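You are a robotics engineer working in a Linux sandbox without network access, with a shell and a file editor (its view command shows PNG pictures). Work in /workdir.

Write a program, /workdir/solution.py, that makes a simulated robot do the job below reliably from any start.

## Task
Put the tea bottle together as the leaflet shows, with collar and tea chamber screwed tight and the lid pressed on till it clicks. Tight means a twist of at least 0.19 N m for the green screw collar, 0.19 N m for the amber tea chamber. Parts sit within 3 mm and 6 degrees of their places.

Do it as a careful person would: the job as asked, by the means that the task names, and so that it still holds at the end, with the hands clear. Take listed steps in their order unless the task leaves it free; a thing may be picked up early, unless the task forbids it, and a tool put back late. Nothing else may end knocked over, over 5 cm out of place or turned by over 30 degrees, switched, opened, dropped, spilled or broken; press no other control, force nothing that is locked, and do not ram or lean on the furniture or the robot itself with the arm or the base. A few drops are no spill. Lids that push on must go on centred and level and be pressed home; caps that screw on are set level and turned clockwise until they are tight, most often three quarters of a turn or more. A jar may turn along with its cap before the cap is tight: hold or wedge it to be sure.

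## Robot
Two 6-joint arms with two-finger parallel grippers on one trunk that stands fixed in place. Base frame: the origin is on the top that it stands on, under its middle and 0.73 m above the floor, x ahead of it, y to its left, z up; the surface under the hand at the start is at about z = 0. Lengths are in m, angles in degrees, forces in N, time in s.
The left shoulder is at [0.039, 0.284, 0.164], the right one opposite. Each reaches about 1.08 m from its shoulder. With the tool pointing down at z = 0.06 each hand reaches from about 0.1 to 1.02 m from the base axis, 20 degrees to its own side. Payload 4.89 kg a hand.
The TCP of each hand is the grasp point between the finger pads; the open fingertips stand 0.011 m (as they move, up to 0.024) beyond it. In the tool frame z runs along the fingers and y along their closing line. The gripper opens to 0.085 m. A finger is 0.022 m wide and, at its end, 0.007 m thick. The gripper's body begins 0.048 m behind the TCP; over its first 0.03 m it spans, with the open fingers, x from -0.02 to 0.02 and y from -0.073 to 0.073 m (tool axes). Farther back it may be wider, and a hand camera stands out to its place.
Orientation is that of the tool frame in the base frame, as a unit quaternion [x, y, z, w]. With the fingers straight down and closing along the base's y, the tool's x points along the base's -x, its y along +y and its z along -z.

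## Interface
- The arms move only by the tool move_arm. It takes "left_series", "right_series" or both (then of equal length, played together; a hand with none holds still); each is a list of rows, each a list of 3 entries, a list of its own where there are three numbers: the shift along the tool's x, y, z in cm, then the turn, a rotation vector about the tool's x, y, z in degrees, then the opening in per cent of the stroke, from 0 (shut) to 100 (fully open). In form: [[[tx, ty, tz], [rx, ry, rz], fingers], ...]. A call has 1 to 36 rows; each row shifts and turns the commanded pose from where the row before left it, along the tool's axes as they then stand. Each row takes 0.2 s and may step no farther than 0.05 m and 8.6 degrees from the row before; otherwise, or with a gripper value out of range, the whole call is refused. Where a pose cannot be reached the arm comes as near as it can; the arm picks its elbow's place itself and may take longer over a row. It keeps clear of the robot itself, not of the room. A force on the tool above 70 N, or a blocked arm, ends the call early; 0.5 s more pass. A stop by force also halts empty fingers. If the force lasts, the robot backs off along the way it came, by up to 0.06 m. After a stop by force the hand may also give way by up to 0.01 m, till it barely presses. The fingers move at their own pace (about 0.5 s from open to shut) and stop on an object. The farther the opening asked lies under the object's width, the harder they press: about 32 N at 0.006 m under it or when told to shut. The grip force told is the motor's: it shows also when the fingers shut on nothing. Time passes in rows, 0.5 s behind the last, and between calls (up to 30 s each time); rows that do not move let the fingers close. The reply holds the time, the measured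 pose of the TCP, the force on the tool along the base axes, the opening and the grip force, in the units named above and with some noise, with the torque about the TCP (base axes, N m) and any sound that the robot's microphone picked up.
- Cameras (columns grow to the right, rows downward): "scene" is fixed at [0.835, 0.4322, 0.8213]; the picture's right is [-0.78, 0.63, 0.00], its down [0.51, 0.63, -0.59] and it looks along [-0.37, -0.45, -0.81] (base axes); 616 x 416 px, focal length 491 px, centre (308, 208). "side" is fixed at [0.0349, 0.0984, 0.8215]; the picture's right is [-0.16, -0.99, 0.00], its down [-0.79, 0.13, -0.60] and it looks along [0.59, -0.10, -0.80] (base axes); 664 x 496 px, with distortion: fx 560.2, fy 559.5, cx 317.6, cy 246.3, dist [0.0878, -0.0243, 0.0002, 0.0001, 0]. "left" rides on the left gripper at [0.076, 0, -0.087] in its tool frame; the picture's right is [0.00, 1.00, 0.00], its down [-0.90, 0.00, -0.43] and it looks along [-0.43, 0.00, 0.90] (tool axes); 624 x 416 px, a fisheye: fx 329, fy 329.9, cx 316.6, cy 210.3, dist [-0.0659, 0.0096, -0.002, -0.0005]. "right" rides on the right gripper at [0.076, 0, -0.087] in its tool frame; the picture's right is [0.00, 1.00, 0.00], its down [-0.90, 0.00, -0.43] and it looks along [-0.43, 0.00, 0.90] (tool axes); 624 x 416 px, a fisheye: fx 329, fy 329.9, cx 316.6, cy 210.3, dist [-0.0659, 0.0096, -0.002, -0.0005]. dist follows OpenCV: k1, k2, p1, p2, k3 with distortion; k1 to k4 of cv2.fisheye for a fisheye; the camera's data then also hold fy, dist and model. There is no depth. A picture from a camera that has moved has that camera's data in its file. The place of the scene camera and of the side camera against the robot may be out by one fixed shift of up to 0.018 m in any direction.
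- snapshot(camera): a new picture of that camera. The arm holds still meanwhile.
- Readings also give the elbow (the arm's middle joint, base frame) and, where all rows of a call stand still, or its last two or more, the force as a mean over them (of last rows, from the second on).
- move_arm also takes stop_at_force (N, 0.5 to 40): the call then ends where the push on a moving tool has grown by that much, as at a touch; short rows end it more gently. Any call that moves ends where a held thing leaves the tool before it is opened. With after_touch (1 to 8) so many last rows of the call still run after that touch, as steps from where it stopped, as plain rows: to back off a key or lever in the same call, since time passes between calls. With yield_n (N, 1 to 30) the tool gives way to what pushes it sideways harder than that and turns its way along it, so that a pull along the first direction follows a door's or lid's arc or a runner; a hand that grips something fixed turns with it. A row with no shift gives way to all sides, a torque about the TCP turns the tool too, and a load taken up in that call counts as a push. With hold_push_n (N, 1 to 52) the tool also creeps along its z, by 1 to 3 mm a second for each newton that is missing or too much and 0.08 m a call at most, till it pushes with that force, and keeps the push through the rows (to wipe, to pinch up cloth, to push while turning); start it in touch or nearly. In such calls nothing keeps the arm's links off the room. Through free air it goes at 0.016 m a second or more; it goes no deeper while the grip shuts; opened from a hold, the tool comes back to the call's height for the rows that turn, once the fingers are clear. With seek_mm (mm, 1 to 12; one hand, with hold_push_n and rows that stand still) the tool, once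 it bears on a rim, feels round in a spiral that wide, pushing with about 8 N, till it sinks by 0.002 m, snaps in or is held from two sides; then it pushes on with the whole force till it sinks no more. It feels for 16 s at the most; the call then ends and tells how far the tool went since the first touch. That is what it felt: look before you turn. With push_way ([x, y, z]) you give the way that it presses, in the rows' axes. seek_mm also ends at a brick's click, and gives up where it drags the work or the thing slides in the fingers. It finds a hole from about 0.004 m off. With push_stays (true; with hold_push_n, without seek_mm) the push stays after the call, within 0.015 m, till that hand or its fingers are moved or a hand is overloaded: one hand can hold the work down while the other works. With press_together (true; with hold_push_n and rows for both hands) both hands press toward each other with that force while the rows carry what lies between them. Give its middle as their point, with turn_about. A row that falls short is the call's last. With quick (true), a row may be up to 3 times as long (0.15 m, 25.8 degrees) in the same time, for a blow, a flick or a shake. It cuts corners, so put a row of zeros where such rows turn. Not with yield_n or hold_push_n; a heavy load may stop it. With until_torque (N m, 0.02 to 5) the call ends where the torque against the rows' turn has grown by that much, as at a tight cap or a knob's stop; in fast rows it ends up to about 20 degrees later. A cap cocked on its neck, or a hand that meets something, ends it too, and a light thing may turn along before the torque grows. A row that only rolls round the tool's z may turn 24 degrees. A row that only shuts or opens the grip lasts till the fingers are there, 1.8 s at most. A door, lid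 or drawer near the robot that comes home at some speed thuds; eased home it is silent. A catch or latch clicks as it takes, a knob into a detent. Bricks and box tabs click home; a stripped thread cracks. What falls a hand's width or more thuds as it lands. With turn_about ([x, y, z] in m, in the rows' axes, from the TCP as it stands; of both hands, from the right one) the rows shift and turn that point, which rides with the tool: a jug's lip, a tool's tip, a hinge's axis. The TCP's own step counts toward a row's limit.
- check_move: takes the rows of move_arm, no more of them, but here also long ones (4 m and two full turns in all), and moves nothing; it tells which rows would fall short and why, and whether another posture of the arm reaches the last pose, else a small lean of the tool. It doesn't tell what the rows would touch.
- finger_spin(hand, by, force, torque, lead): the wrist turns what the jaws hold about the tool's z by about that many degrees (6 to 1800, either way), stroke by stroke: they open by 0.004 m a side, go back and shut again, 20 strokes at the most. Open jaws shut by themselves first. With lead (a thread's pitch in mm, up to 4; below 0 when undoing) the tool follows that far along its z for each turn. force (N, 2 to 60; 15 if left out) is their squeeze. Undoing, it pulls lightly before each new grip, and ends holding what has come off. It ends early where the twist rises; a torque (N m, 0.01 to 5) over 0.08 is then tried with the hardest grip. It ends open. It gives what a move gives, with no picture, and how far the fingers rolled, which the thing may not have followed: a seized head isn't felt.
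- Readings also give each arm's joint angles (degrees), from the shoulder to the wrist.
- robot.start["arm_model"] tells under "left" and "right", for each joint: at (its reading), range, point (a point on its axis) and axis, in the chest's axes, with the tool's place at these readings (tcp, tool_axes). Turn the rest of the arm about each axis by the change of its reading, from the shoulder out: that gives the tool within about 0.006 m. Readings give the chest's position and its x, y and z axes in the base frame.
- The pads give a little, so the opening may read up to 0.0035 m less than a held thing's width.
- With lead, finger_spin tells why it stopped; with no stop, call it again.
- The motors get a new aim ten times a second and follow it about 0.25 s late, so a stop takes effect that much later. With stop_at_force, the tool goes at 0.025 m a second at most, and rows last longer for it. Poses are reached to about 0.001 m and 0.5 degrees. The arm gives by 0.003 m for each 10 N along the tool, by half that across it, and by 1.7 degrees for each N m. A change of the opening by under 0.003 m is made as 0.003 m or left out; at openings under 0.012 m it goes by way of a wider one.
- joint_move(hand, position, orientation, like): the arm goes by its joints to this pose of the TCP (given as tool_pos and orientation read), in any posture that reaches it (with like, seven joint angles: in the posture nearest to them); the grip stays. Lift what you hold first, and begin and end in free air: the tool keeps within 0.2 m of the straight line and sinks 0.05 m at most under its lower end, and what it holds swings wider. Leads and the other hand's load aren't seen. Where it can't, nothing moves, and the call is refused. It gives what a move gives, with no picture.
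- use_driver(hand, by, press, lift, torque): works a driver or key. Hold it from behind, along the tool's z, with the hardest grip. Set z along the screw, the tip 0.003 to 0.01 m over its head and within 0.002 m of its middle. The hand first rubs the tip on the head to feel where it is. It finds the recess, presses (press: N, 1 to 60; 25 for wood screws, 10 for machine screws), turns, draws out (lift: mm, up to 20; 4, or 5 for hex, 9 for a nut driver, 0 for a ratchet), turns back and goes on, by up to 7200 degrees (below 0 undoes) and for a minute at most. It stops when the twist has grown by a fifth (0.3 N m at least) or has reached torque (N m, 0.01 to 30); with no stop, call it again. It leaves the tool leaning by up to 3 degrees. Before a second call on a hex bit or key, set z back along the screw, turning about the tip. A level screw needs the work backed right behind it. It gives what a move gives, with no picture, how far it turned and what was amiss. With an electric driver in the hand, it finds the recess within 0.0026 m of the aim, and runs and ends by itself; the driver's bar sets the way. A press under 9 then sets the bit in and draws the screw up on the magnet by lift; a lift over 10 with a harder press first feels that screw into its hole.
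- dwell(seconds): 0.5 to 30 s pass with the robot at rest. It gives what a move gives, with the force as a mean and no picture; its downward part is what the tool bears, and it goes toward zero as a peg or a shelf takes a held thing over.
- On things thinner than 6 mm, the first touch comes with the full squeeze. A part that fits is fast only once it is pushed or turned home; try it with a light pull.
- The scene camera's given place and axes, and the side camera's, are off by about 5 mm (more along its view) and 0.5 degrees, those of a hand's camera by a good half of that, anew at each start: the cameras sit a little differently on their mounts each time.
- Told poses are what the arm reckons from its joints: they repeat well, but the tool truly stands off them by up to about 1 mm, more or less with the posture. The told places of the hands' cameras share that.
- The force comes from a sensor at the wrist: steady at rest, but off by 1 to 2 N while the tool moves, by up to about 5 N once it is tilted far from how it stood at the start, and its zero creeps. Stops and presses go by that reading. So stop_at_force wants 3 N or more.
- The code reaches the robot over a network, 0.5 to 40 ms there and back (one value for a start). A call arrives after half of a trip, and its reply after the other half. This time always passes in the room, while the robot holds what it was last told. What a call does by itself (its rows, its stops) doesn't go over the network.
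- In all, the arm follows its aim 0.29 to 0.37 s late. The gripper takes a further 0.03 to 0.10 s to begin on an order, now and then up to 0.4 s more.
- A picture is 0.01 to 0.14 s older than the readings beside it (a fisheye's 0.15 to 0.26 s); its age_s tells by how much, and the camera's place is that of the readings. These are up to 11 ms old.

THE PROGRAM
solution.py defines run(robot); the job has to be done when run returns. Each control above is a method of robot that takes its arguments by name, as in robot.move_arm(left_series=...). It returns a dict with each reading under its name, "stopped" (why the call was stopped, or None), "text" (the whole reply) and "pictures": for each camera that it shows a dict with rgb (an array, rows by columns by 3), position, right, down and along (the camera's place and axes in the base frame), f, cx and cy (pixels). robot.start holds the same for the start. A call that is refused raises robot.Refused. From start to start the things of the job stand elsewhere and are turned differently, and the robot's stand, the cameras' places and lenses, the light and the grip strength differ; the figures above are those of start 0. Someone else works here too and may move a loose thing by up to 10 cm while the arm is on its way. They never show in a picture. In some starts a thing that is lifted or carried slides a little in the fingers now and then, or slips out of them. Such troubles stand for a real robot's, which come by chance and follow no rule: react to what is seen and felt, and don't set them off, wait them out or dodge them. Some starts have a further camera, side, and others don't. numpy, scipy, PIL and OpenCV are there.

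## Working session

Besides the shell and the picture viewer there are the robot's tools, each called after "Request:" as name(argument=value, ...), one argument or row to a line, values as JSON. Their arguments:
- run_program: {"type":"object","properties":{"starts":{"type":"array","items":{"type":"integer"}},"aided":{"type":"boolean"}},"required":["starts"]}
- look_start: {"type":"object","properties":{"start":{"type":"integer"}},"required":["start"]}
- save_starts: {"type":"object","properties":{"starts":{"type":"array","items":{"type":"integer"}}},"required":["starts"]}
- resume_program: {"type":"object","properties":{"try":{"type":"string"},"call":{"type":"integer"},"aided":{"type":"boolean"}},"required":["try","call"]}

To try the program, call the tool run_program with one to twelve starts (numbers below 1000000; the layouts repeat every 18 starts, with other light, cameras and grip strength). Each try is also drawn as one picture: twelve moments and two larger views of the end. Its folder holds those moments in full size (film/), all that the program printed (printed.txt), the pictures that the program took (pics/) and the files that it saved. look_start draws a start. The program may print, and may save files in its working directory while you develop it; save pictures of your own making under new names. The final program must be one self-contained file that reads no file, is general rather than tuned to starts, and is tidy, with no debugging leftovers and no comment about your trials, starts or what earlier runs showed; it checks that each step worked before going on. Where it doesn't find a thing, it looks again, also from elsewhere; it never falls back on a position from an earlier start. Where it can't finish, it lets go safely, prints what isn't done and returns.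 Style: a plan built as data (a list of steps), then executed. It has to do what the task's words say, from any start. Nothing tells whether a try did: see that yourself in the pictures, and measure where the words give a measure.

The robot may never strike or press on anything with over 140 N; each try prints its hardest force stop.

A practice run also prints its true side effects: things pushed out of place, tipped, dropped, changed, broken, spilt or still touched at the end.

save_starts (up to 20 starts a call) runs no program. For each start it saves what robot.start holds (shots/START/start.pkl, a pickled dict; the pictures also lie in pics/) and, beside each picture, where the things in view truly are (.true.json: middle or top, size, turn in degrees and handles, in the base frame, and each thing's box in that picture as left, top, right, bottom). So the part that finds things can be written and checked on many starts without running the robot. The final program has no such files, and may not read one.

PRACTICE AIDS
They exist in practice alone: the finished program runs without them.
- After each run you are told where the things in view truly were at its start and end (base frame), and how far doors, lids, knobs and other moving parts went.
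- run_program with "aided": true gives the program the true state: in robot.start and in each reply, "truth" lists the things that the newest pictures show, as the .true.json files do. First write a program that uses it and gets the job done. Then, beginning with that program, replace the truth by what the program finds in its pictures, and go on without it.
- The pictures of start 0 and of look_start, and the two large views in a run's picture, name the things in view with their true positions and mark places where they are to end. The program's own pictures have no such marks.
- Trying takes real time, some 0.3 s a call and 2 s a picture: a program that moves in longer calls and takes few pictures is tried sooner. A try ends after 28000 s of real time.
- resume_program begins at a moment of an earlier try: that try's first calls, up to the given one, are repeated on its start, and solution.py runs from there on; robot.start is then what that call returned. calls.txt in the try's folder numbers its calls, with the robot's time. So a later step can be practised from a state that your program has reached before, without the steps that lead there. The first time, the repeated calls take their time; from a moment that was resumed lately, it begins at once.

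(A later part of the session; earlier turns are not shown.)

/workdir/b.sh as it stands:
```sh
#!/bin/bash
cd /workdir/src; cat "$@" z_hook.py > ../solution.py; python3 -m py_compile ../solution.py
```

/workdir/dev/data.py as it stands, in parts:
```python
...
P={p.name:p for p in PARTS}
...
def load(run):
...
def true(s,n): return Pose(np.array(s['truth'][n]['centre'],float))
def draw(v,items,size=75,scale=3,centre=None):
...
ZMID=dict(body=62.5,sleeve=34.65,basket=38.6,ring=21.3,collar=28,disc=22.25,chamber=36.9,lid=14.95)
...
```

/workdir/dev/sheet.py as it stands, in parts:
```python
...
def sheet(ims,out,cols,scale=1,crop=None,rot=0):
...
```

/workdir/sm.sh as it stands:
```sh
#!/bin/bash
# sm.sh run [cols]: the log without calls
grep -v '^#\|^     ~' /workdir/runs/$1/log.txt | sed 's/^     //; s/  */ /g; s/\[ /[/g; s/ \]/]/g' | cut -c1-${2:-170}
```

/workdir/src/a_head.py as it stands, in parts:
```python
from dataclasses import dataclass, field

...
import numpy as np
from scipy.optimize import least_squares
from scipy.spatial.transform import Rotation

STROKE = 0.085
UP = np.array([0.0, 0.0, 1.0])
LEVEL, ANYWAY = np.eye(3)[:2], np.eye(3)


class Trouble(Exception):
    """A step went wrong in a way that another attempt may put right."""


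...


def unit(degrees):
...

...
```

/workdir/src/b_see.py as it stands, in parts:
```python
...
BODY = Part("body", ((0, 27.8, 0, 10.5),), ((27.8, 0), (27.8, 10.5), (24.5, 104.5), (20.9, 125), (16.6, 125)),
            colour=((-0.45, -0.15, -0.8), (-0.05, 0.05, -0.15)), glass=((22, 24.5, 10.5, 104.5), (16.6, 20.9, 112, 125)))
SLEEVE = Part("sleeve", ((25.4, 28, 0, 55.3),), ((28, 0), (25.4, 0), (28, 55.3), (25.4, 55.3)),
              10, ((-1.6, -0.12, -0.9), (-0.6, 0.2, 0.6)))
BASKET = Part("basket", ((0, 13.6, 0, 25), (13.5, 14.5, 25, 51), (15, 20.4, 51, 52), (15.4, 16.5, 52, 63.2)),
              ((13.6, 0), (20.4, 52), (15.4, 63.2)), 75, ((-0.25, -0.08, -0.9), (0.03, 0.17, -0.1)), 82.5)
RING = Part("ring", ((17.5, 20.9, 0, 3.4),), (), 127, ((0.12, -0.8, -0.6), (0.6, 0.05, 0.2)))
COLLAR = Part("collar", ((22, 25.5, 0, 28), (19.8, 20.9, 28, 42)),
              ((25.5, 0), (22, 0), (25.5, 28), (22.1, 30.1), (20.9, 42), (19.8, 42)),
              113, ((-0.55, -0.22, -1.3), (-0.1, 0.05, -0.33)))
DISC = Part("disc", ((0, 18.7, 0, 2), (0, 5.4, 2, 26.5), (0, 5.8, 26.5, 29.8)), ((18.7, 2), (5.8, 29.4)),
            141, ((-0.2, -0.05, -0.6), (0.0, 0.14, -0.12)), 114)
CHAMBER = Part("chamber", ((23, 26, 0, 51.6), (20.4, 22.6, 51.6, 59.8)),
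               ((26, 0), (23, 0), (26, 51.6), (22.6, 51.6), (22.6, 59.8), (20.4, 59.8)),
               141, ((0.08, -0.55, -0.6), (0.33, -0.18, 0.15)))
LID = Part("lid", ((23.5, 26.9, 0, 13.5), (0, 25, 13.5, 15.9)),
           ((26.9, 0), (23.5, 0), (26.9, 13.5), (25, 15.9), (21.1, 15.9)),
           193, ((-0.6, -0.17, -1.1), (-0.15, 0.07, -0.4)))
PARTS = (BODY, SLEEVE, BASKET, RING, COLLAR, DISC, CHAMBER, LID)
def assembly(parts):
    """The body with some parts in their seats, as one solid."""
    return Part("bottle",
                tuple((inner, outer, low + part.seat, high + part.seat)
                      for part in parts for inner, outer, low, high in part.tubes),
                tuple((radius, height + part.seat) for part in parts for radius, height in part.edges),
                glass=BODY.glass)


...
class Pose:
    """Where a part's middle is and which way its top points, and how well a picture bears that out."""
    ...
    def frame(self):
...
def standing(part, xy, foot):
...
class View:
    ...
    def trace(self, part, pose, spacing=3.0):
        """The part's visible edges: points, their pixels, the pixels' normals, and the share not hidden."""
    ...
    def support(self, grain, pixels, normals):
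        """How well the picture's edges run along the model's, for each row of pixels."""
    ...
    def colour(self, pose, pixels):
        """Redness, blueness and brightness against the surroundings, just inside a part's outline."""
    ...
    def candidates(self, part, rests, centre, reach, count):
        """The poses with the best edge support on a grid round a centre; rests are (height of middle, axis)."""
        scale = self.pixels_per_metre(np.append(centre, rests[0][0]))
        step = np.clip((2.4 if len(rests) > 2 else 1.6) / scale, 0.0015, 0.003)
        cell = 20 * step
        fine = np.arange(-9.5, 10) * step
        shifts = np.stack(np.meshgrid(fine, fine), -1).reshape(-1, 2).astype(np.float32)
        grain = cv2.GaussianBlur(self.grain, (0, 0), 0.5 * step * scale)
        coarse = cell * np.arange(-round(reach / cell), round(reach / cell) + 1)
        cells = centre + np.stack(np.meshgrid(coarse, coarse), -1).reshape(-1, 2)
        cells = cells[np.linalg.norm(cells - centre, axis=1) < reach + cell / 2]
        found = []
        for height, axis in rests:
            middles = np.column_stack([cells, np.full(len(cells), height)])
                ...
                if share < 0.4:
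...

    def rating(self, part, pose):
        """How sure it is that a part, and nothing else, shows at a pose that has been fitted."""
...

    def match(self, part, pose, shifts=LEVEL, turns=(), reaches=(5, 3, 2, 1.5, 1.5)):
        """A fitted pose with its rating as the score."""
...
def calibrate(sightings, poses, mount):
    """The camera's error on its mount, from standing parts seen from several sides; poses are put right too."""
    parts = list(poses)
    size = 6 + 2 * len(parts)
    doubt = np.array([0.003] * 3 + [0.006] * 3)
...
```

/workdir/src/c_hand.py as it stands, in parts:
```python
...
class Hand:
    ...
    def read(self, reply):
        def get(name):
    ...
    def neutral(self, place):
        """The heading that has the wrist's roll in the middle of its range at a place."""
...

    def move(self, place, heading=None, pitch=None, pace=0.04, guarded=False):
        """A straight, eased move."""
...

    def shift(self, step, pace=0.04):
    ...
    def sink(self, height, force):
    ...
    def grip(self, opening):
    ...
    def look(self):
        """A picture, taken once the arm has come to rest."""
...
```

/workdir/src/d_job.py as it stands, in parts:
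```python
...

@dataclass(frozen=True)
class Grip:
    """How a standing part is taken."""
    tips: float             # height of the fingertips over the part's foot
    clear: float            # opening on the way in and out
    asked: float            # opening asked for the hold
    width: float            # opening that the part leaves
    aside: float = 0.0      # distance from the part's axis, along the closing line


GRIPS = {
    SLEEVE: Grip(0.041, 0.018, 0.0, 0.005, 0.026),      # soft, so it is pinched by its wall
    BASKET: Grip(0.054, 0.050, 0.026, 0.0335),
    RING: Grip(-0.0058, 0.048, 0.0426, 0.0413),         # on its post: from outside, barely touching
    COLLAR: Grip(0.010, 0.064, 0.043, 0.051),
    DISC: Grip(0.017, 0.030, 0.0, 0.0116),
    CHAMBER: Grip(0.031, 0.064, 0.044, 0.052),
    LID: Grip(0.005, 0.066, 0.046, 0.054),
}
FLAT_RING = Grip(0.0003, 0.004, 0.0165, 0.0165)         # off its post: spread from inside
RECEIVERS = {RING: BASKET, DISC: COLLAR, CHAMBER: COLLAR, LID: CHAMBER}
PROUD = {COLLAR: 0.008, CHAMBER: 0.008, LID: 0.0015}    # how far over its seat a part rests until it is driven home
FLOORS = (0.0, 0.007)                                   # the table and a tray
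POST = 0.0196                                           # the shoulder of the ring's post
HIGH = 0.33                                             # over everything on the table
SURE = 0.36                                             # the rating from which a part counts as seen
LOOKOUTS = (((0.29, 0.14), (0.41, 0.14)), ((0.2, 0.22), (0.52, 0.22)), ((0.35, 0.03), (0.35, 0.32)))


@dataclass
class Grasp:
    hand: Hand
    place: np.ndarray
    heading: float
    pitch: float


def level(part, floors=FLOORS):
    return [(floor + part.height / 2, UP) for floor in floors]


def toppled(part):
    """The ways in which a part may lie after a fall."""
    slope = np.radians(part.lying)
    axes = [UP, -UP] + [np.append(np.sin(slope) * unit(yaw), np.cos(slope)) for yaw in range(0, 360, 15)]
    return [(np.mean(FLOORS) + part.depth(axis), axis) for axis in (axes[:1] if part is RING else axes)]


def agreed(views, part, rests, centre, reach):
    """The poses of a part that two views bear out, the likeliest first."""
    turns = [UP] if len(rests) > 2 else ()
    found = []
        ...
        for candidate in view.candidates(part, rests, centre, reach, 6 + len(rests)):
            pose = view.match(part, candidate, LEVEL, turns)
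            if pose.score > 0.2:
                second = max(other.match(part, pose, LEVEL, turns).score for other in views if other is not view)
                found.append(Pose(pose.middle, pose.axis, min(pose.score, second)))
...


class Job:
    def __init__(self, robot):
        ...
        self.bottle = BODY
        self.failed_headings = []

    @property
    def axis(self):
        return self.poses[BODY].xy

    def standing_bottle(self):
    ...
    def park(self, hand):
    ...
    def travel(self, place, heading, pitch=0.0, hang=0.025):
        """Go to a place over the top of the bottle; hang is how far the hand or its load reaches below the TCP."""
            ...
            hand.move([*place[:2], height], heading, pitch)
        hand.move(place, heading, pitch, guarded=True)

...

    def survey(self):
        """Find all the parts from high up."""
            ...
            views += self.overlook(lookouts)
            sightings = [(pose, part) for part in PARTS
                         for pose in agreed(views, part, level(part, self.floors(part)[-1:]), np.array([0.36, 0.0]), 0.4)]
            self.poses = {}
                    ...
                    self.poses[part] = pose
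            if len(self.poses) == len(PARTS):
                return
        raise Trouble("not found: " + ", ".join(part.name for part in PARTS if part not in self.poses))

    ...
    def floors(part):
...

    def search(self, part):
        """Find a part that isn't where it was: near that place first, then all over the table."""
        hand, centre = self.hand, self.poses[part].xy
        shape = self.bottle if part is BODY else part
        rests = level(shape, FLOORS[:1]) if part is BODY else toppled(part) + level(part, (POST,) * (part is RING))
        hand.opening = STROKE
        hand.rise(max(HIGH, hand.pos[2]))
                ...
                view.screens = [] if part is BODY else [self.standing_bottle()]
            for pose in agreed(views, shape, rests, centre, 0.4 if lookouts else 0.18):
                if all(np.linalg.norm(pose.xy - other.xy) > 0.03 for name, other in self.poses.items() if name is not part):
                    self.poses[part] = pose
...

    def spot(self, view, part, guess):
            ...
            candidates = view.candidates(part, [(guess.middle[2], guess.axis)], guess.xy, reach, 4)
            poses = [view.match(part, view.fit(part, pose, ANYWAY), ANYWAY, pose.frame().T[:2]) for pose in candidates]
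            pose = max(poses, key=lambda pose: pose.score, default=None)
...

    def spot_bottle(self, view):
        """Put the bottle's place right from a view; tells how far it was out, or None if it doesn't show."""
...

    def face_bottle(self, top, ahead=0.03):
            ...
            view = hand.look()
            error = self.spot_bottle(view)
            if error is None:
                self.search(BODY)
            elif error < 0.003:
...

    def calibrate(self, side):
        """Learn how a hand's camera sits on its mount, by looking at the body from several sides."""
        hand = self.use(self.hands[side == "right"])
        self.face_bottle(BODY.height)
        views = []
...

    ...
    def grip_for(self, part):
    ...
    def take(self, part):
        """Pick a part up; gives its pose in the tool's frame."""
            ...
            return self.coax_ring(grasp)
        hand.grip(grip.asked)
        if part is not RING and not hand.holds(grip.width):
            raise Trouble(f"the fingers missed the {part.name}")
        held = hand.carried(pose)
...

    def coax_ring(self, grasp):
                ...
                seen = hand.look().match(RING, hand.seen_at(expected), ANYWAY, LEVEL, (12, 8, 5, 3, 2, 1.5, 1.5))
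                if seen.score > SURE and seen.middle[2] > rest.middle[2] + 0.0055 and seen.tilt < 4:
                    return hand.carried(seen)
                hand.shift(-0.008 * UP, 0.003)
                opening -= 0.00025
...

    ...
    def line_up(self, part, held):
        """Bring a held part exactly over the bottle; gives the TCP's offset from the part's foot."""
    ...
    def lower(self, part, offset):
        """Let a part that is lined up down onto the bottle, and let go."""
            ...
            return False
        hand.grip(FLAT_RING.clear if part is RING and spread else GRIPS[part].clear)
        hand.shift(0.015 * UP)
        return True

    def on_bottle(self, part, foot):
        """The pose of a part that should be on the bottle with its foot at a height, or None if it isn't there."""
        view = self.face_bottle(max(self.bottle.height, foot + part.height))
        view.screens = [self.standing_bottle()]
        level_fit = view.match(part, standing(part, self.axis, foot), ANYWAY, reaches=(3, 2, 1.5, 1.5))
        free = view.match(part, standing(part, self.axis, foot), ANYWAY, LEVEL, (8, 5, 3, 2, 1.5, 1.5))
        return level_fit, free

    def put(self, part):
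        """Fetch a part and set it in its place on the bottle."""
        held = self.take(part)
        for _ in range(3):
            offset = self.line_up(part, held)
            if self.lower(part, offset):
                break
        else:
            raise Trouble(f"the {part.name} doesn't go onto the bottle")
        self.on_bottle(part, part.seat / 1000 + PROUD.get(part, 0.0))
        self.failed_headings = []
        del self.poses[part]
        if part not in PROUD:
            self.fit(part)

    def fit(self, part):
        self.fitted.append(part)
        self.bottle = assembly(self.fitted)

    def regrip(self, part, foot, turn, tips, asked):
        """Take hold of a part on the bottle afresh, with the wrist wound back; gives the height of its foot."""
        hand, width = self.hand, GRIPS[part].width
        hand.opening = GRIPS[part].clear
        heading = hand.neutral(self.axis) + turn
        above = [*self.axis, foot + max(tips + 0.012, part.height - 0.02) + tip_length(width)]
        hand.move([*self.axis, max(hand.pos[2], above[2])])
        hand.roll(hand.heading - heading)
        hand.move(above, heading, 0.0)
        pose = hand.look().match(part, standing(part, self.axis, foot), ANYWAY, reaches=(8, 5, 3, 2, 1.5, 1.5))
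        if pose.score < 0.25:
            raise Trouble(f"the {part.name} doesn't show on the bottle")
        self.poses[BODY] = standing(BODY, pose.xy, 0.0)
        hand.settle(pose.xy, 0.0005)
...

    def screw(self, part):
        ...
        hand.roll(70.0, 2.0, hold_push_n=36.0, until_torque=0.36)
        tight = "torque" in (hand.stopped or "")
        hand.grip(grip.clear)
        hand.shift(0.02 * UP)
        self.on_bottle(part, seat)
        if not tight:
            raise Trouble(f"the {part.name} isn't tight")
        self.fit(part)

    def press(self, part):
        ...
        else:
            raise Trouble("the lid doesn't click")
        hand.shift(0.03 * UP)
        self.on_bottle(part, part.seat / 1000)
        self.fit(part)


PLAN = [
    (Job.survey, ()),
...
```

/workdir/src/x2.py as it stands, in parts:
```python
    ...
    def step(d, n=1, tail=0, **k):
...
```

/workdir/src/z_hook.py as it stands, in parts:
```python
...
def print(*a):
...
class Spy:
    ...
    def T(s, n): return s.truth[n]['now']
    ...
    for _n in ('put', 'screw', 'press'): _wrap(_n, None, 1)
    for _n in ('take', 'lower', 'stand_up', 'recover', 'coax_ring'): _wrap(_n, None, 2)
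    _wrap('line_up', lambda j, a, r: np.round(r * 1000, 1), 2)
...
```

```bash
cd /workdir && cp src/d_job.py src/d_job_v1.txt && python3 - <<'EOF'
import re
p='src/d_job.py'; s=open(p).read()
def rep(a,b,n=1):
    global s
    assert s.count(a)>=1,a
    s=s.replace(a,b) if n==0 else s.replace(a,b,n)
rep('''        self.failed_headings = []

    @property''','''        self.failed_headings = []
        self.carrying = None            # the part in the fingers and the grasp that it was taken with
        self.driven = set()             # the parts that were felt to be tight or heard to click

    @property''')
rep("hand.move(place, heading, pitch, guarded=True)","hand.move(place, heading, pitch)")
a=s.index("    def spot_bottle(self, view):"); b=s.index("    def calibrate(self, side):")
s=s[:a]+'''    def spot_bottle(self, view, shapes):
        """Put the bottle's place right from a view; tells how far it was out, or None if it doesn't show."""
        guess = self.axis
        for reach in (0.0, 0.12):
            poses = [view.match(shape, pose) for shape in shapes
                     for pose in view.candidates(shape, level(shape, FLOORS[:1]), guess, reach, 3)]
            pose = max(poses, key=lambda pose: pose.score, default=None)
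            if pose and pose.score > 0.28:
                self.poses[BODY] = Pose(np.append(pose.xy, BODY.height / 2), score=pose.score)
                return np.linalg.norm(pose.xy - guess)
        return None

    def face_bottle(self, *shapes):
        """A close view of the bottle, which has one of some shapes."""
        hand = self.hand
        hand.opening = STROKE
        for turn in (0.0, 0.0, 60.0, -60.0):
            heading = hand.neutral(self.axis) + turn
            top = max(shape.height for shape in shapes)
            self.travel([*(self.axis + 0.03 * unit(heading)), top + 0.045], heading)
            view = hand.look()
            error = self.spot_bottle(view, shapes)
            if error is None:
                self.search(BODY, shapes)
            elif error < 0.005:
                return view
        raise Trouble("the bottle doesn't show clearly")

'''+s[b:]
rep("self.face_bottle(BODY.height)","self.face_bottle(BODY)")
rep('''    def search(self, part):
        """Find a part that isn't where it was: near that place first, then all over the table."""
        hand, centre = self.hand, self.poses[part].xy
        shape = self.bottle if part is BODY else part
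        rests = level(shape, FLOORS[:1]) if part is BODY else toppled(part) + level(part, (POST,) * (part is RING))
''','''    def search(self, part, shapes=()):
        """Find a part that isn't where it was: near that place first, then all over the table."""
        hand, centre = self.hand, self.poses[part].xy
        forms = [(shape, level(shape, FLOORS[:1])) for shape in shapes] or [(part, level(part, self.floors(part))), (part, toppled(part))]
''')
rep('''            for pose in agreed(views, shape, rests, centre, 0.4 if lookouts else 0.18):
''','''            found = [pose for form in forms for pose in agreed(views, *form, centre, 0.4 if lookouts else 0.18)]
            for pose in sorted(found, key=lambda pose: -pose.score):
''')
rep('''    axes = [UP, -UP] + [''','''    axes = [-UP] + [''')
rep('''    turns = [UP] if len(rests) > 2 else ()''','''    turns = [UP] if len(rests) > 3 else ()''')
rep("error = self.spot_bottle(view)\n            if error is None:\n                raise","error = self.spot_bottle(view, [self.bottle])\n            if error is None:\n                raise")
rep('''        hand.grip(grip.asked)
        if part is not RING''','''        hand.grip(grip.asked)
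        self.carrying = part, grasp
        if part is not RING''')
rep('''                if seen.score > SURE and seen.middle[2] > rest.middle[2] + 0.0055 and seen.tilt < 4:
''','''                if seen.score > SURE and seen.middle[2] > rest.middle[2] + 0.0055 and seen.tilt < 4:
                    self.carrying = RING, grasp
''')
rep('''        hand.grip(FLAT_RING.clear if part is RING and spread else GRIPS[part].clear)
''','''        hand.grip(FLAT_RING.clear if part is RING and spread else GRIPS[part].clear)
        self.carrying = None
''')
a=s.index("    def on_bottle(self, part, foot):"); b=s.index("    def regrip(")
s=s[:a]+'''    def on_bottle(self, part, foot):
        """The pose of a part that should be on the bottle with its foot at a height, or None if it isn't there."""
        whole = assembly([*self.fitted, replace(part, seat=1000 * foot)])
        view = self.face_bottle(whole, self.bottle)
        view.screens = [self.standing_bottle()]
        seated = view.match(part, standing(part, self.axis, foot), [UP], reaches=(3, 2, 1.5, 1.5))
        free = view.match(part, standing(part, self.axis, foot), ANYWAY, LEVEL, (8, 5, 3, 2, 1.5, 1.5))
        return seated, free

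    def put(self, part):
        """Fetch a part and set it in its place on the bottle."""
        held = self.take(part)
        for _ in range(3):
            if self.lower(part, self.line_up(part, held)):
                return
        raise Trouble(f"the {part.name} doesn't go onto the bottle")

    def in_place(self, part):
        seated, free = self.on_bottle(part, part.seat / 1000 + PROUD.get(part, 0.0))
        if max(seated.score, free.score) < 0.3:
            return False
        self.failed_headings = []
        del self.poses[part]
        if part not in PROUD:
            self.fit(part)
        return True

    def is_home(self, part):
        self.on_bottle(part, part.seat / 1000)
        if part in self.driven:
            self.fit(part)
        return part in self.driven

    def fit(self, part):
        self.fitted.append(part)
        self.bottle = assembly(self.fitted)

    def let_go(self):
        """Get the hand empty and clear after a mishap."""
        hand = self.hand
        if self.carrying:
            (part, grasp), self.carrying = self.carrying, None
            if hand.squeeze > 5.0 and hand.width > 0.003 and "left the tool" not in (hand.stopped or ""):
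                self.travel(grasp.place + 0.01 * UP, grasp.heading, grasp.pitch, part.height)
                hand.sink(grasp.place[2] - 0.003, 4.0)
                hand.grip(self.grip_for(part).clear)
            else:
                self.poses[part].middle[:2] = hand.pos[:2]
        elif hand.squeeze > 5.0:
            hand.grip(hand.width + 0.012)
        hand.shift(0.04 * UP)

'''+s[b:]
rep('''        tight = "torque" in (hand.stopped or "")
''','''        if "torque" in (hand.stopped or ""):
            self.driven.add(part)
''')
rep('''        self.on_bottle(part, seat)
        if not tight:
            raise Trouble(f"the {part.name} isn't tight")
        self.fit(part)
''','')
rep('''                break
        else:
            raise Trouble("the lid doesn't click")
        hand.shift(0.03 * UP)
        self.on_bottle(part, part.seat / 1000)
        self.fit(part)
''','''                self.driven.add(part)
                break
        hand.shift(0.03 * UP)
''')
a=s.index("PLAN = [")
s=s[:a]+'''@dataclass(frozen=True)
class Step:
    title: str
    action: str             # the job's method that does it
    subject: object = None
    check: str = ""         # the job's method that looks whether it worked, unless the action sees that itself


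PLAN = [
    Step("find the parts", "survey", PARTS),
    Step("calibrate the left camera", "calibrate", "left"),
    Step("calibrate the right camera", "calibrate", "right"),
    Step("slide the sleeve onto the body", "put", SLEEVE, "in_place"),
    Step("hang the basket in the body", "put", BASKET, "in_place"),
    Step("lay the ring on the basket", "put", RING, "in_place"),
    Step("set the collar on the body", "put", COLLAR, "in_place"),
    Step("screw the collar tight", "screw", COLLAR, "is_home"),
    Step("lay the disc in the collar", "put", DISC, "in_place"),
    Step("set the chamber on the collar", "put", CHAMBER, "in_place"),
    Step("screw the chamber tight", "screw", CHAMBER, "is_home"),
    Step("set the lid on the chamber", "put", LID, "in_place"),
    Step("press the lid home", "press", LID, "is_home"),
]
ATTEMPTS = 5


def perform(job, step):
    """Do a step, over again if need be; tells whether it worked."""
    def tried(method):
        try:
            return getattr(job, method)(step.subject) is not False
        except (Trouble, job.robot.Refused) as trouble:
            print(f"{step.title}: {trouble}")
            job.let_go()
            return False

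    for _ in range(ATTEMPTS):
        worked = tried(step.action)
        if tried(step.check) if step.check else worked:
            return True
    return False


def run(robot):
    job = Job(robot)
    steps = list(PLAN)
    while steps and perform(job, steps[0]):
        steps.pop(0)
    for hand in job.hands:
        job.park(hand)
    print("not done: " + "; ".join(step.title for step in steps) if steps else "the bottle is put together")
'''
rep("    def survey(self):","    def survey(self, parts):")
rep("for part in PARTS\n","for part in parts\n")
rep("len(PARTS)","len(parts)")
rep("for part in PARTS if part not in self.poses","for part in parts if part not in self.poses")
open(p,'w').write(s)
p='src/a_head.py'; s=open(p).read()
rep("import dataclass, field","import dataclass, field, replace"); rep("from scipy.optimize import least_squares\n","")
open(p,'w').write(s)
p='src/c_hand.py'; s=open(p).read()
rep(", guarded=False","")
open(p,'w').write(s)
p='src/b_see.py'; s=open(p).read()
rep("if len(rests) > 2 else","if len(rests) > 3 else")
open(p,'w').write(s)
EOF
sed -i "s/'take', 'lower', 'stand_up', 'recover', 'coax_ring'/'take', 'lower', 'stand_up', 'let_go', 'coax_ring'/" src/z_hook.py
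./b.sh a_head.py b_see.py c_hand.py d_job.py && echo ok
```

```text
ok
```

Request:
run_program(
  starts=[0,3],
  aided=true,
)

```text
start 0: the program ran to its end; ended at 314 s after 229 calls; force stops 0; side effects: none; picture: runs/025_start0/film.png
truly, at the start (base frame, m): tea bottle body middle [0.488, -0.027, 0.063], turned 101.0 degrees; teal grip sleeve middle [0.481, -0.234, 0.034], turned 92.0 degrees; steel strainer basket middle [0.478, -0.158, 0.038], turned 92.0 degrees; orange seal ring middle [0.578, -0.154, 0.021], turned 92.0 degrees; steel sieve disc middle [0.548, 0.235, 0.022], turned 94.0 degrees; green screw collar middle [0.553, 0.159, 0.028], turned 94.0 degrees; amber tea chamber middle [0.453, 0.152, 0.037], turned 94.0 degrees; tea bottle lid middle [0.448, 0.228, 0.015], turned 94.0 degrees; grey tea bottle tray middle [0.529, -0.194, 0.012], turned 92.0 degrees; cream tea bottle tray middle [0.5, 0.194, 0.007], turned 94.0 degrees
truly, at the end (base frame, m): tea bottle body middle [0.488, -0.027, 0.063], turned 102.0 degrees; teal grip sleeve middle [0.487, -0.027, 0.038], turned 83.0 degrees; steel strainer basket middle [0.502, -0.228, 0.038], turned 105.0 degrees; orange seal ring middle [0.578, -0.154, 0.021], turned 92.0 degrees; steel sieve disc middle [0.548, 0.235, 0.022], turned 94.0 degrees; green screw collar middle [0.553, 0.159, 0.028], turned 94.0 degrees; amber tea chamber middle [0.453, 0.152, 0.037], turned 94.0 degrees; tea bottle lid middle [0.448, 0.228, 0.015], turned 94.0 degrees; yellow t-shirt middle [0.317, -0.535, 0.011], its own corners (two of the hem, then the upper outer ends) [[0.207, -0.563, 0.013], [0.208, -0.487, 0.008], [0.287, -0.469, 0.009], [0.288, -0.598, 0.011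]], the middle of its top edge [0.205, -0.54, 0.009], 28% lying open; tea bottle leaflet middle [0.203, 0.078, 0.133], turned 92.0 degrees; cream tea bottle tray middle [0.5, 0.194, 0.007], turned 94.0 degrees; grey tea bottle tray middle [0.529, -0.194, 0.012], turned 92.0 degrees
hang the basket in the body: the basket doesn't show in the fingers
hang the basket in the body: the basket doesn't show in the fingers
hang the basket in the body: the basket doesn't show in the fingers
hang the basket in the body: the basket doesn't show in the fingers
hang the basket in the body: the basket doesn't show in the fingers
not done: hang the basket in the body; lay the ring on the basket; set the collar on the body; screw the collar tight; lay the disc in the collar; set the chamber on the collar; screw the chamber tight; set the lid on the chamber; press the lid home

start 3: the program ran to its end; ended at 218 s after 129 calls; force stops 0; side effects: none; picture: runs/025_start3/film.png
truly, at the start (base frame, m): tea bottle body middle [0.186, 0.005, 0.063], turned -65.0 degrees; teal grip sleeve middle [0.264, 0.227, 0.034], turned -100.0 degrees; steel strainer basket middle [0.251, 0.152, 0.038], turned -100.0 degrees; orange seal ring middle [0.153, 0.169, 0.021], turned -100.0 degrees; steel sieve disc middle [0.124, -0.231, 0.022], turned -89.0 degrees; green screw collar middle [0.122, -0.155, 0.028], turned -89.0 degrees; amber tea chamber middle [0.222, -0.153, 0.037], turned -89.0 degrees; tea bottle lid middle [0.224, -0.229, 0.015], turned -89.0 degrees; tea bottle leaflet middle [0.526, 0.037, 0.133], turned -101.0 degrees
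truly, at the end (base frame, m): tea bottle body middle [0.186, 0.005, 0.063], turned -65.0 degrees; teal grip sleeve middle [0.264, 0.227, 0.034], turned -100.0 degrees; steel strainer basket middle [0.251, 0.152, 0.038], turned -100.0 degrees; orange seal ring middle [0.153, 0.169, 0.021], turned -100.0 degrees; steel sieve disc middle [0.124, -0.231, 0.022], turned -89.0 degrees; green screw collar middle [0.122, -0.155, 0.028], turned -89.0 degrees; amber tea chamber middle [0.222, -0.153, 0.037], turned -89.0 degrees; tea bottle lid middle [0.224, -0.229, 0.015], turned -89.0 degrees; yellow t-shirt middle [0.383, 0.535, 0.011], its own corners (two of the hem, then the upper outer ends) [[0.493, 0.563, 0.013], [0.492, 0.487, 0.008], [0.413, 0.469, 0.009], [0.413, 0.598, 0.011]], the middle of its top edge [0.495, 0.54, 0.009], 28% lying open; grey tea bottle tray middle [0.208, 0.198, 0.012], turned -100.0 degrees; cream tea bottle tray middle [0.173, -0.192, 0.007], turned -89.0 degrees
calibrate the left camera: the left camera's views of the body don't agree
calibrate the left camera: the left camera's views of the body don't agree
calibrate the left camera: the left camera's views of the body don't agree
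calibrate the left camera: the left camera's views of the body don't agree
calibrate the left camera: the left camera's views of the body don't agree
not done: calibrate the left camera; calibrate the right camera; slide the sleeve onto the body; hang the basket in the body; lay the ring on the basket; set the collar on the body; screw the collar tight; lay the disc in the collar; set the chamber on the collar; screw the chamber tight; set the lid on the chamber; press the lid home
```

```bash
cd /workdir && ./sm.sh 025_start0 | sed -n 17,62p; ./sm.sh 025_start3 | head -16
cat > dev/t1.py <<'EOF'
from data import *
S=load('025_start0'); 
for s in S: print(s['i'],s['tag'],end='; ')
S3=load('025_start3')
ims=[]
k=[s for s in S if s['tag']=='line_up basket'][0]
v=view(k,np.array([-0.1,-2.3,-3.1,0,6.6,-4.7])/1000); ims.append(draw(v,[(BASKET,true(k,'basket'))],100,2)); ims.append(draw(v,[(None,true(k,'basket'))],100,2))
print(v.match(BASKET,true(k,'basket')), v.colour(true(k,'basket'),v.trace(BASKET,true(k,'basket'))[1]),v.fit(BASKET,true(k,'basket'),LEVEL))
for s in S3[4:10]:
    v=view(s); ims.append(draw(v,[(BODY,v.fit(BODY,true(s,'body'),LEVEL))],100,2)); print(s['tag'],v.match(BODY,true(s,'body')),v.trace(BODY,true(s,'body'))[3],v.colour(true(s,'body'),v.trace(BODY,true(s,'body'))[1]))
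sheet(ims,'../v/a.png',4)
EOF
cd dev && python3 t1.py
```

```text
===== put sleeve
-- take sleeve
> choose sleeve right h225 p0
> spot sleeve [480. -233.8 34.6] tilt 0.0 sc 0.60 ERR [-1. 0.2 0.6] ttilt 0
> spot sleeve [480.1 -233.7 34.6] tilt 0.0 sc 0.61 ERR [-0.9 0.3 0.6] ttilt 0
-- line_up sleeve
> measure_held sleeve [537.9 2.7 172.2] tilt 0.3 sc 0.56 ERR [-0.1 -0.3 0.2] ttilt 0
> spot_bottle 0.1 [486.8 -27.4 62.5] tilt 0.0 sc 0.57 ERR [-1.2 -0.4 -0.5] ttilt 0
> measure_held sleeve [539.7 1.6 173.1] tilt 0.4 sc 0.55 ERR [-0.3 0.6 0.1] ttilt 0
> spot_bottle 0.2 [486.7 -27.2 62.5] tilt 0.0 sc 0.55 ERR [-1.3 -0.2 -0.5] ttilt 0
> line_up sleeve [-12.5 21.7 66.2]
-- lower sleeve
-- on_bottle sleeve
> spot_bottle 0.3 [486.9 -27. 62.5] tilt 0.0 sc 0.42 ERR [-1.1 -0. -0.5] ttilt 0
> on_bottle sleeve [486.9 -27. 37.2] tilt 0.0 sc 0.50 ERR [-0.1 -0. -0.8] ttilt 0 | [487.4 -26.6 36.8] tilt 0.8 sc 0.48 ERR [0.4 0.4 -1.2] ttilt 0
===== put basket
-- take basket
> choose basket right h195 p0
> spot basket [501.2 -230.7 38.6] tilt 0.0 sc 0.55 ERR [-0.8 0.3 0.6] ttilt 0
> choose basket right h180 p0
> spot basket [501.1 -230.9 38.6] tilt 0.0 sc 0.49 ERR [-0.9 0.1 0.6] ttilt 0
> spot basket [501.1 -230.9 38.6] tilt 0.0 sc 0.49 ERR [-0.9 0.1 0.6] ttilt 0
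-- line_up basket
PRINT hang the basket in the body: the basket doesn't show in the fingers
-- let_go 
-- on_bottle basket
> spot_bottle 0.2 [486.9 -26.8 62.5] tilt 0.0 sc 0.43 ERR [-1.1 0.2 -0.5] ttilt 0
> on_bottle basket [486.9 -26.8 104.5] tilt 0.0 sc 0.13 ERR [-16.1 204.2 66.5] ttilt 0 | [484.8 -28.1 107.1] tilt 7.0 sc 0.12 ERR [-18.2 202.9 69.1] ttilt 0
===== put basket
-- take basket
> choose basket right h210 p0
> spot basket [501.7 -230.7 38.6] tilt 0.0 sc 0.53 ERR [-1.3 0.3 0.6] ttilt 0
> spot basket [501.5 -230.9 38.6] tilt 0.0 sc 0.54 ERR [-1.5 0.1 0.6] ttilt 0
-- line_up basket
PRINT hang the basket in the body: the basket doesn't show in the fingers
-- let_go 
-- on_bottle basket
> spot_bottle 0.1 [487. -26.8 62.5] tilt 0.0 sc 0.43 ERR [-1. 0.2 -0.5] ttilt 0
> on_bottle basket [487. -26.8 104.9] tilt 0.0 sc 0.13 ERR [-16. 202.2 66.9] ttilt 0 | [485.4 -28.5 107.5] tilt 5.7 sc 0.10 ERR [-17.6 200.5 69.5] ttilt 0
===== put basket
-- take basket
> choose basket right h150 p0
> spot basket [501.9 -229.1 38.6] tilt 0.0 sc 0.51 ERR [-1.1 -0.1 0.6] ttilt 0
> spot basket [502.1 -229. 38.6] tilt 0.0 sc 0.53 ERR [-0.9 -0. 0.6] ttilt 0
-- line_up basket
PRINT hang the basket in the body: the basket doesn't show in the fingers
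===== survey 
> survey 
 sleeve [262.2 228.7 34.6] tilt 0.0 sc 0.64 ERR [-1.8 1.7 0.6] ttilt 0
 lid [222. -227.5 15.] tilt 0.0 sc 0.61 ERR [-2. 1.5 -0.] ttilt 0
 ring [151.3 171.1 21.3] tilt 0.0 sc 0.58 ERR [-1.7 2.1 0.3] ttilt 0
 collar [120.8 -153.7 28.] tilt 0.0 sc 0.56 ERR [-1.2 1.3 0.] ttilt 0
 disc [122.3 -229.3 21.9] tilt 0.0 sc 0.55 ERR [-1.7 1.7 -0.1] ttilt 0
 basket [250.4 153.9 38.6] tilt 0.0 sc 0.53 ERR [-0.6 1.9 0.6] ttilt 0
 chamber [220.1 -151.5 36.9] tilt 0.0 sc 0.49 ERR [-1.9 1.5 -0.1] ttilt 0
 body [183.5 6.9 62.5] tilt 0.0 sc 0.37 ERR [-2.5 1.9 -0.5] ttilt 0
===== calibrate left
> spot_bottle None [183.5 6.9 62.5] tilt 0.0 sc 0.37 ERR [-2.5 1.9 -0.5] ttilt 0
-- search body
> search body [185. 7.6 62.5] tilt 0.0 sc 0.34 ERR [-1. 2.6 -0.5] ttilt 0
> spot_bottle None [185. 7.6 62.5] tilt 0.0 sc 0.34 ERR [-1. 2.6 -0.5] ttilt 0
-- search body
0 survey ; 1 survey ; 2 survey ; 3 survey ; 4 calibrate left; 5 calibrate left; 6 calibrate left; 7 calibrate left; 8 calibrate left; 9 calibrate right; 10 calibrate right; 11 calibrate right; 12 calibrate right; 13 calibrate right; 14 take sleeve; 15 take sleeve; 16 line_up sleeve; 17 line_up sleeve; 18 on_bottle sleeve; 19 take basket; 20 take basket; 21 take basket; 22 line_up basket; 23 on_bottle basket; 24 take basket; 25 take basket; 26 line_up basket; 27 on_bottle basket; 28 take basket; 29 take basket; 30 line_up basket; 31 on_bottle basket; 32 take basket; 33 take basket; 34 line_up basket; 35 on_bottle basket; 36 take basket; 37 take basket; 38 line_up basket; 39 on_bottle basket; Pose(middle=array([0.54, 0.  , 0.18]), axis=array([0., 0., 1.]), score=np.float64(4.8723160159773546e-40)) [-0.17  0.12 -2.01] Pose(middle=array([0.54, 0.  , 0.18]), axis=array([0., 0., 1.]), score=np.float64(0.4540911451535388))
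calibrate left Pose(middle=array([0.18, 0.  , 0.06]), axis=array([0., 0., 1.]), score=np.float64(0.2834558340940443)) 1.0 [-0.1  -0.11 -0.22]
search body Pose(middle=array([0.19, 0.01, 0.06]), axis=array([0., 0., 1.]), score=np.float64(0.4790741459149789)) 1.0 [-0.12 -0.06 -0.18]
search body Pose(middle=array([0.18, 0.  , 0.06]), axis=array([0., 0., 1.]), score=np.float64(0.49413712077572214)) 1.0 [-0.05 -0.1  -0.27]
search body Pose(middle=array([0.18, 0.  , 0.06]), axis=array([0., 0., 1.]), score=np.float64(0.29385142987672896)) 1.0 [-0.07 -0.11 -0.26]
search body Pose(middle=array([0.18, 0.01, 0.06]), axis=array([0., 0., 1.]), score=np.float64(0.47286132670577885)) 1.0 [-0.11 -0.06 -0.16]
search body Pose(middle=array([0.18, 0.  , 0.06]), axis=array([0., 0., 1.]), score=np.float64(0.5117559158421348)) 1.0 [-0.09 -0.13 -0.24]
```

View /workdir/v/a.png

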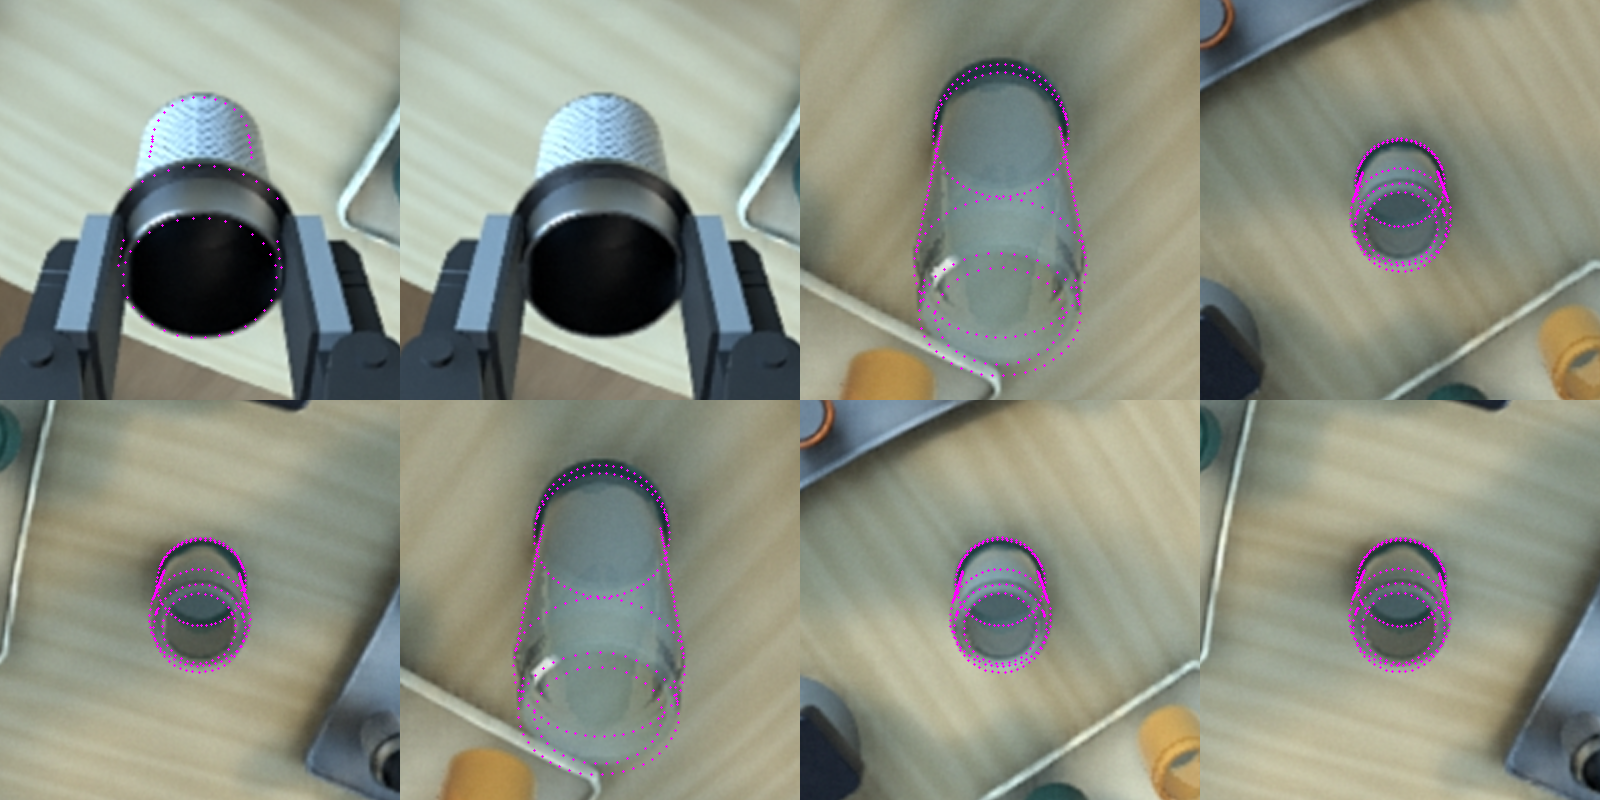

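```bash
cd /workdir && cat > dev/ed.py <<'EOF'
class F:
    def __init__(s,p): s.p='/workdir/src/'+p; s.s=open(s.p).read()
    def rep(s,a,b,all=False):
        assert s.s.count(a)>=1,a
        assert all or s.s.count(a)==1,('many',a)
        s.s=s.s.replace(a,b); open(s.p,'w').write(s.s); return s
    def span(s,a,b,new):
        i=s.s.index(a); j=s.s.index(b,i+1) if b else len(s.s)
        s.s=s.s[:i]+new+s.s[j:]; open(s.p,'w').write(s.s); return s
EOF
cd dev && python3 - <<'EOF'
from ed import F
f=F('b_see.py')
f.span("    def rating(self, part, pose):","def calibrate(",'''    def likeness(self, part, pose):
        """How well the colour at a pose suits a part, from 0 to 1."""
        pixels = self.trace(part, pose)[1]
        if not part.colour or len(pixels) < 12:
            return 1.0
        colour = self.colour(pose, pixels)
        excess = (colour - np.clip(colour, *part.colour)) / [0.08, 0.08, 0.15]
        return np.exp(-excess @ excess)

    def match(self, part, pose, shifts=LEVEL, turns=(), reaches=(5, 3, 2, 1.5, 1.5), coloured=False):
        """A fitted pose whose score tells how sure it is that the part shows there."""
        pose = self.fit(part, pose, shifts, turns, reaches)
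        _, pixels, normals, share = self.trace(part, pose)
        if len(pixels) < 12:
            return Pose(pose.middle, pose.axis)
        pose.score = (self.support(self.grain, pixels[None], normals)[0] + pose.score) / 2 * share ** 0.25
        if coloured:
            pose.score *= self.likeness(part, pose)
        return pose


''')
f=F('d_job.py')
f.rep("pose = view.match(part, candidate, LEVEL, turns)","pose = view.match(part, candidate, LEVEL, turns, coloured=True)")
f.rep("other.match(part, pose, LEVEL, turns).score","other.match(part, pose, LEVEL, turns, coloured=True).score")
f.rep("poses = [view.match(part, view.fit(part, pose, ANYWAY), ANYWAY, pose.frame().T[:2]) for pose in candidates]",
"poses = [view.match(part, view.fit(part, pose, ANYWAY), ANYWAY, pose.frame().T[:2], coloured=reach > 0)\n                     for pose in candidates]")
EOF
cat > t1.py <<'EOF'
from data import *
S=load('025_start3')
print([(s['i'],s['tag'][:3]) for s in S if s['tag'].startswith('cal')])
import re
log=open('/workdir/runs/025_start3/log.txt').read().split('\n')
print('\n'.join(l[:110] for l in log[25:75] if 'snap' not in l))
EOF
python3 t1.py
```

```text
[(4, 'cal'), (15, 'cal'), (16, 'cal'), (17, 'cal'), (18, 'cal'), (19, 'cal'), (20, 'cal'), (21, 'cal'), (22, 'cal'), (23, 'cal'), (24, 'cal'), (25, 'cal'), (26, 'cal'), (27, 'cal'), (28, 'cal'), (29, 'cal'), (30, 'cal'), (31, 'cal'), (32, 'cal'), (33, 'cal'), (34, 'cal')]
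#19 t35 R n1 | 410.4 -139.5 329.8 h270 l0.0 F[-0.4,-0.2,0.0] T0.00 c85.0 w85.1 g0.2 
#20 t39 R n17 | 300.2 -360.2 329.7 h162 l0.2 F[0.6,0.3,-0.7] T-0.01 c85.0 w85.1 g0.0 
#21 t42 L n12 | 164.9 31.6 328.4 h125 l0.3 F[0.2,0.0,-0.3] T0.00 c85.0 w85.1 g0.0 
#22 t44 L n6 | 166.5 31.8 169.8 h125 l0.2 F[0.0,-0.4,-0.1] T0.01 c85.0 w85.1 g0.0 
     > spot_bottle  None [183.5   6.9  62.5] tilt 0.0 sc 0.37 ERR [-2.5  1.9 -0.5] ttilt 0
-- search body
#25 t47 L n6 | 166.3 32.3 329.1 h125 l0.2 F[-0.1,-0.2,-1.0] T-0.01 c85.0 w85.1 g0.0 
#26 t50 L n12 | 183.5 6.4 330.0 h55 l0.4 F[-0.3,0.2,-0.6] T0.00 c85.0 w85.1 g0.1 
#29 t56 L n21 | 183.6 6.4 330.2 h195 l0.0 F[-0.4,0.1,-0.5] T0.02 c85.0 w85.1 g0.1 
     > search body [185.    7.6  62.5] tilt 0.0 sc 0.34 ERR [-1.   2.6 -0.5] ttilt 0
#32 t61 L n12 | 168.6 32.2 330.3 h125 l0.2 F[0.0,-0.2,-0.7] T0.00 c85.0 w85.1 g0.0 
#33 t63 L n7 | 167.0 32.4 170.3 h125 l0.2 F[-0.6,-0.2,-0.1] T0.02 c85.0 w85.1 g0.0 
     > spot_bottle  None [185.    7.6  62.5] tilt 0.0 sc 0.34 ERR [-1.   2.6 -0.5] ttilt 0
-- search body
#36 t66 L n6 | 167.0 31.8 329.4 h125 l0.5 F[0.2,0.0,-0.5] T-0.01 c85.0 w85.1 g0.0 
#37 t69 L n12 | 184.7 7.3 329.8 h55 l0.5 F[-0.5,0.6,0.0] T0.00 c85.0 w85.1 g0.1 
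#40 t75 L n21 | 184.8 7.3 330.6 h195 l0.3 F[-0.2,0.2,-0.9] T0.00 c85.0 w85.1 g0.1 
     > search body [184.9   7.8  62.5] tilt 0.0 sc 0.37 ERR [-1.1  2.8 -0.5] ttilt 0
#43 t78 L n4 | 155.1 5.2 330.5 h185 l0.4 F[0.1,-0.2,-0.2] T0.01 c85.0 w85.1 g0.2 
#44 t80 L n7 | 154.3 6.3 169.4 h185 l0.7 F[0.0,-0.1,0.4] T0.02 c85.0 w85.1 g0.0 
     > spot_bottle  4.5 [183.6   3.5  62.5] tilt 0.0 sc 0.38 ERR [-2.4 -1.5 -0.5] ttilt 0
#47 t87 L n27 | 183.2 3.1 169.2 h4 l0.4 F[-0.3,0.3,-0.3] T0.01 c85.0 w85.1 g0.0 
#50 t93 L n19 | 218.2 -45.7 190.9 h124 l0.4 F[-0.4,0.5,-0.2] T-0.01 c85.0 w85.1 g0.0 
#53 t98 L n19 | 183.2 3.5 169.6 h245 l0.3 F[0.3,-0.2,-0.1] T0.01 c85.0 w85.1 g0.1 
#56 t102 L n11 | 153.5 1.8 279.9 h184 l0.3 F[0.3,0.1,-0.7] T0.00 c85.0 w85.1 g0.2 
PRINT calibrate the left camera: the left camera's views of the body don't agree
-- let_go 
#59 t105 L n1 | 153.3 1.8 320.6 h184 l0.3 F[0.1,-0.2,-0.7] T-0.01 c85.0 w85.1 g0.0 
===== calibrate left
#60 t108 L n10 | 166.7 27.7 320.4 h125 l0.3 F[-0.1,-0.2,-0.1] T0.00 c85.0 w85.1 g0.1 
#61 t109 L n6 | 166.3 28.4 169.9 h124 l0.3 F[-0.2,0.1,0.1] T0.03 c85.0 w85.1 g0.0 
     > spot_bottle  2.0 [183.3   5.4  62.5] tilt 0.0 sc 0.36 ERR [-2.7  0.4 -0.5] ttilt 0
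#64 t115 L n18 | 182.8 5.6 169.6 h5 l0.2 F[-0.2,0.4,-0.4] T0.01 c85.0 w85.1 g0.0 
#67 t120 L n18 | 217.7 -44.4 189.9 h125 l0.1 F[0.1,0.1,-0.2] T0.01 c85.0 w85.1 g0.0 
#70 t126 L n19 | 182.7 5.5 170.9 h245 l0.2 F[0.3,-0.2,0.0] T0.01 c85.0 w85.1 g0.1 
```

```bash
cd /workdir/dev && cat > t1.py <<'EOF'
from data import *
S=load('025_start3')
for a in (15,20,25):
    views=[view(s) for s in S[a:a+4]] if a==15 else [view(s) for s in S[a:a+4]]
    print([ (np.round(v.tool_pos*1000)) for v in views])
    poses={p:true(S[a],n) for n,p in P.items()}
    for p in poses: poses[p].middle[2]=ZMID[p.name]/1000; poses[p].middle[:2]+=[-0.002,0.002]
    sight=[(v,p) for v in views for p,q in poses.items() if v.trace(p,q)[3]>0.8 and v.match(p,q).score>(0.2 if p is BODY else SURE)]
    print([round(v.match(BODY,poses[BODY]).score,2) for v in views],[sum(1 for w,p in sight if w is v) for v in views])
    m=calibrate(sight,poses,calibrate(sight,poses,np.zeros(6)))
    print(m*1000,[ (v.fit(BODY,poses[BODY],LEVEL).xy-poses[BODY].xy)*1000 for v in views],[round(v.match(BODY,poses[BODY]).score,2) for v in views], (poses[BODY].xy-true(S[a],'body').xy)*1000)
EOF
python3 t1.py
```

```text
[array([166.,  28., 170.]), array([183.,   6., 170.]), array([218., -44., 190.]), array([183.,   5., 171.])]
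[np.float64(0.36), np.float64(0.26), np.float64(0.4), np.float64(0.25)] [4, 7, 4, 2]
[ 0.87  2.26 -0.65  0.39  1.33  1.31] [array([ 0.22, -0.55]), array([ 0.34, -0.02]), array([-0.07,  0.14]), array([0.05, 0.16])] [np.float64(0.36), np.float64(0.4), np.float64(0.41), np.float64(0.42)] [-0.79 -0.06]
[array([166.,  30., 170.]), array([184.,   5., 170.]), array([218., -44., 190.]), array([183.,   6., 170.])]
[np.float64(0.36), np.float64(0.27), np.float64(0.39), np.float64(0.27)] [4, 7, 4, 2]
[ 0.92  2.23 -0.69  0.48  1.5  -0.3 ] [array([ 0.18, -0.45]), array([0.43, 0.01]), array([-0.05,  0.07]), array([-0.02,  0.12])] [np.float64(0.36), np.float64(0.4), np.float64(0.4), np.float64(0.42)] [-0.73  0.01]
[array([166.,  30., 170.]), array([182.,   5., 170.]), array([217., -44., 190.]), array([183.,   6., 169.])]
[np.float64(0.36), np.float64(0.38), np.float64(0.39), np.float64(0.27)] [4, 8, 4, 2]
[ 0.83  2.43 -0.79  1.13  1.57  0.05] [array([ 0.  , -0.16]), array([0.36, 0.02]), array([-0.07,  0.13]), array([0.05, 0.05])] [np.float64(0.36), np.float64(0.39), np.float64(0.39), np.float64(0.41)] [-0.9  -0.12]
```

```bash
cd /workdir/dev && cat > t1.py <<'EOF'
from data import *
for run in ('025_start3','025_start0'):
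  S=load(run)
  for s in S[4:20]:
    if s['tool'][0][2]>0.25 or not s['tag'].startswith('cal'): continue
    v=view(s); t=true(s,'body')
    ps=[v.match(BODY,p) for p in v.candidates(BODY,level(BODY,FLOORS[:1]),t.xy,0.12,12)]
    print(s['i'],[(round(float(p.score),2),int(1000*np.linalg.norm(p.xy-t.xy))) for p in sorted(ps,key=lambda p:-p.score)[:4]])
EOF
python3 t1.py
```

```text
4 [(0.35, 2), (0.17, 146), (0.17, 18), (0.15, 126)]
15 [(0.36, 2), (0.17, 146), (0.16, 17), (0.14, 126)]
16 [(0.39, 1), (0.21, 142), (0.17, 50), (0.17, 14)]
17 [(0.4, 2), (0.22, 145), (0.16, 139), (0.16, 130)]
18 [(0.41, 2), (0.22, 14), (0.21, 51), (0.21, 51)]
4 [(0.38, 2), (0.22, 111), (0.21, 123), (0.19, 128)]
5 [(0.37, 1), (0.16, 54), (0.15, 54), (0.15, 109)]
6 [(0.41, 1), (0.21, 120), (0.18, 103), (0.18, 121)]
7 [(0.37, 0), (0.2, 115), (0.19, 120), (0.17, 111)]
9 [(0.39, 2), (0.2, 16), (0.18, 122), (0.18, 52)]
10 [(0.45, 4), (0.26, 13), (0.21, 63), (0.19, 81)]
11 [(0.45, 1), (0.22, 117), (0.19, 101), (0.17, 121)]
12 [(0.38, 4), (0.24, 14), (0.18, 136), (0.17, 119)]
```

```bash
cd /workdir && ./b.sh a_head.py b_see.py c_hand.py d_job.py && echo ok
```

```text
ok
```

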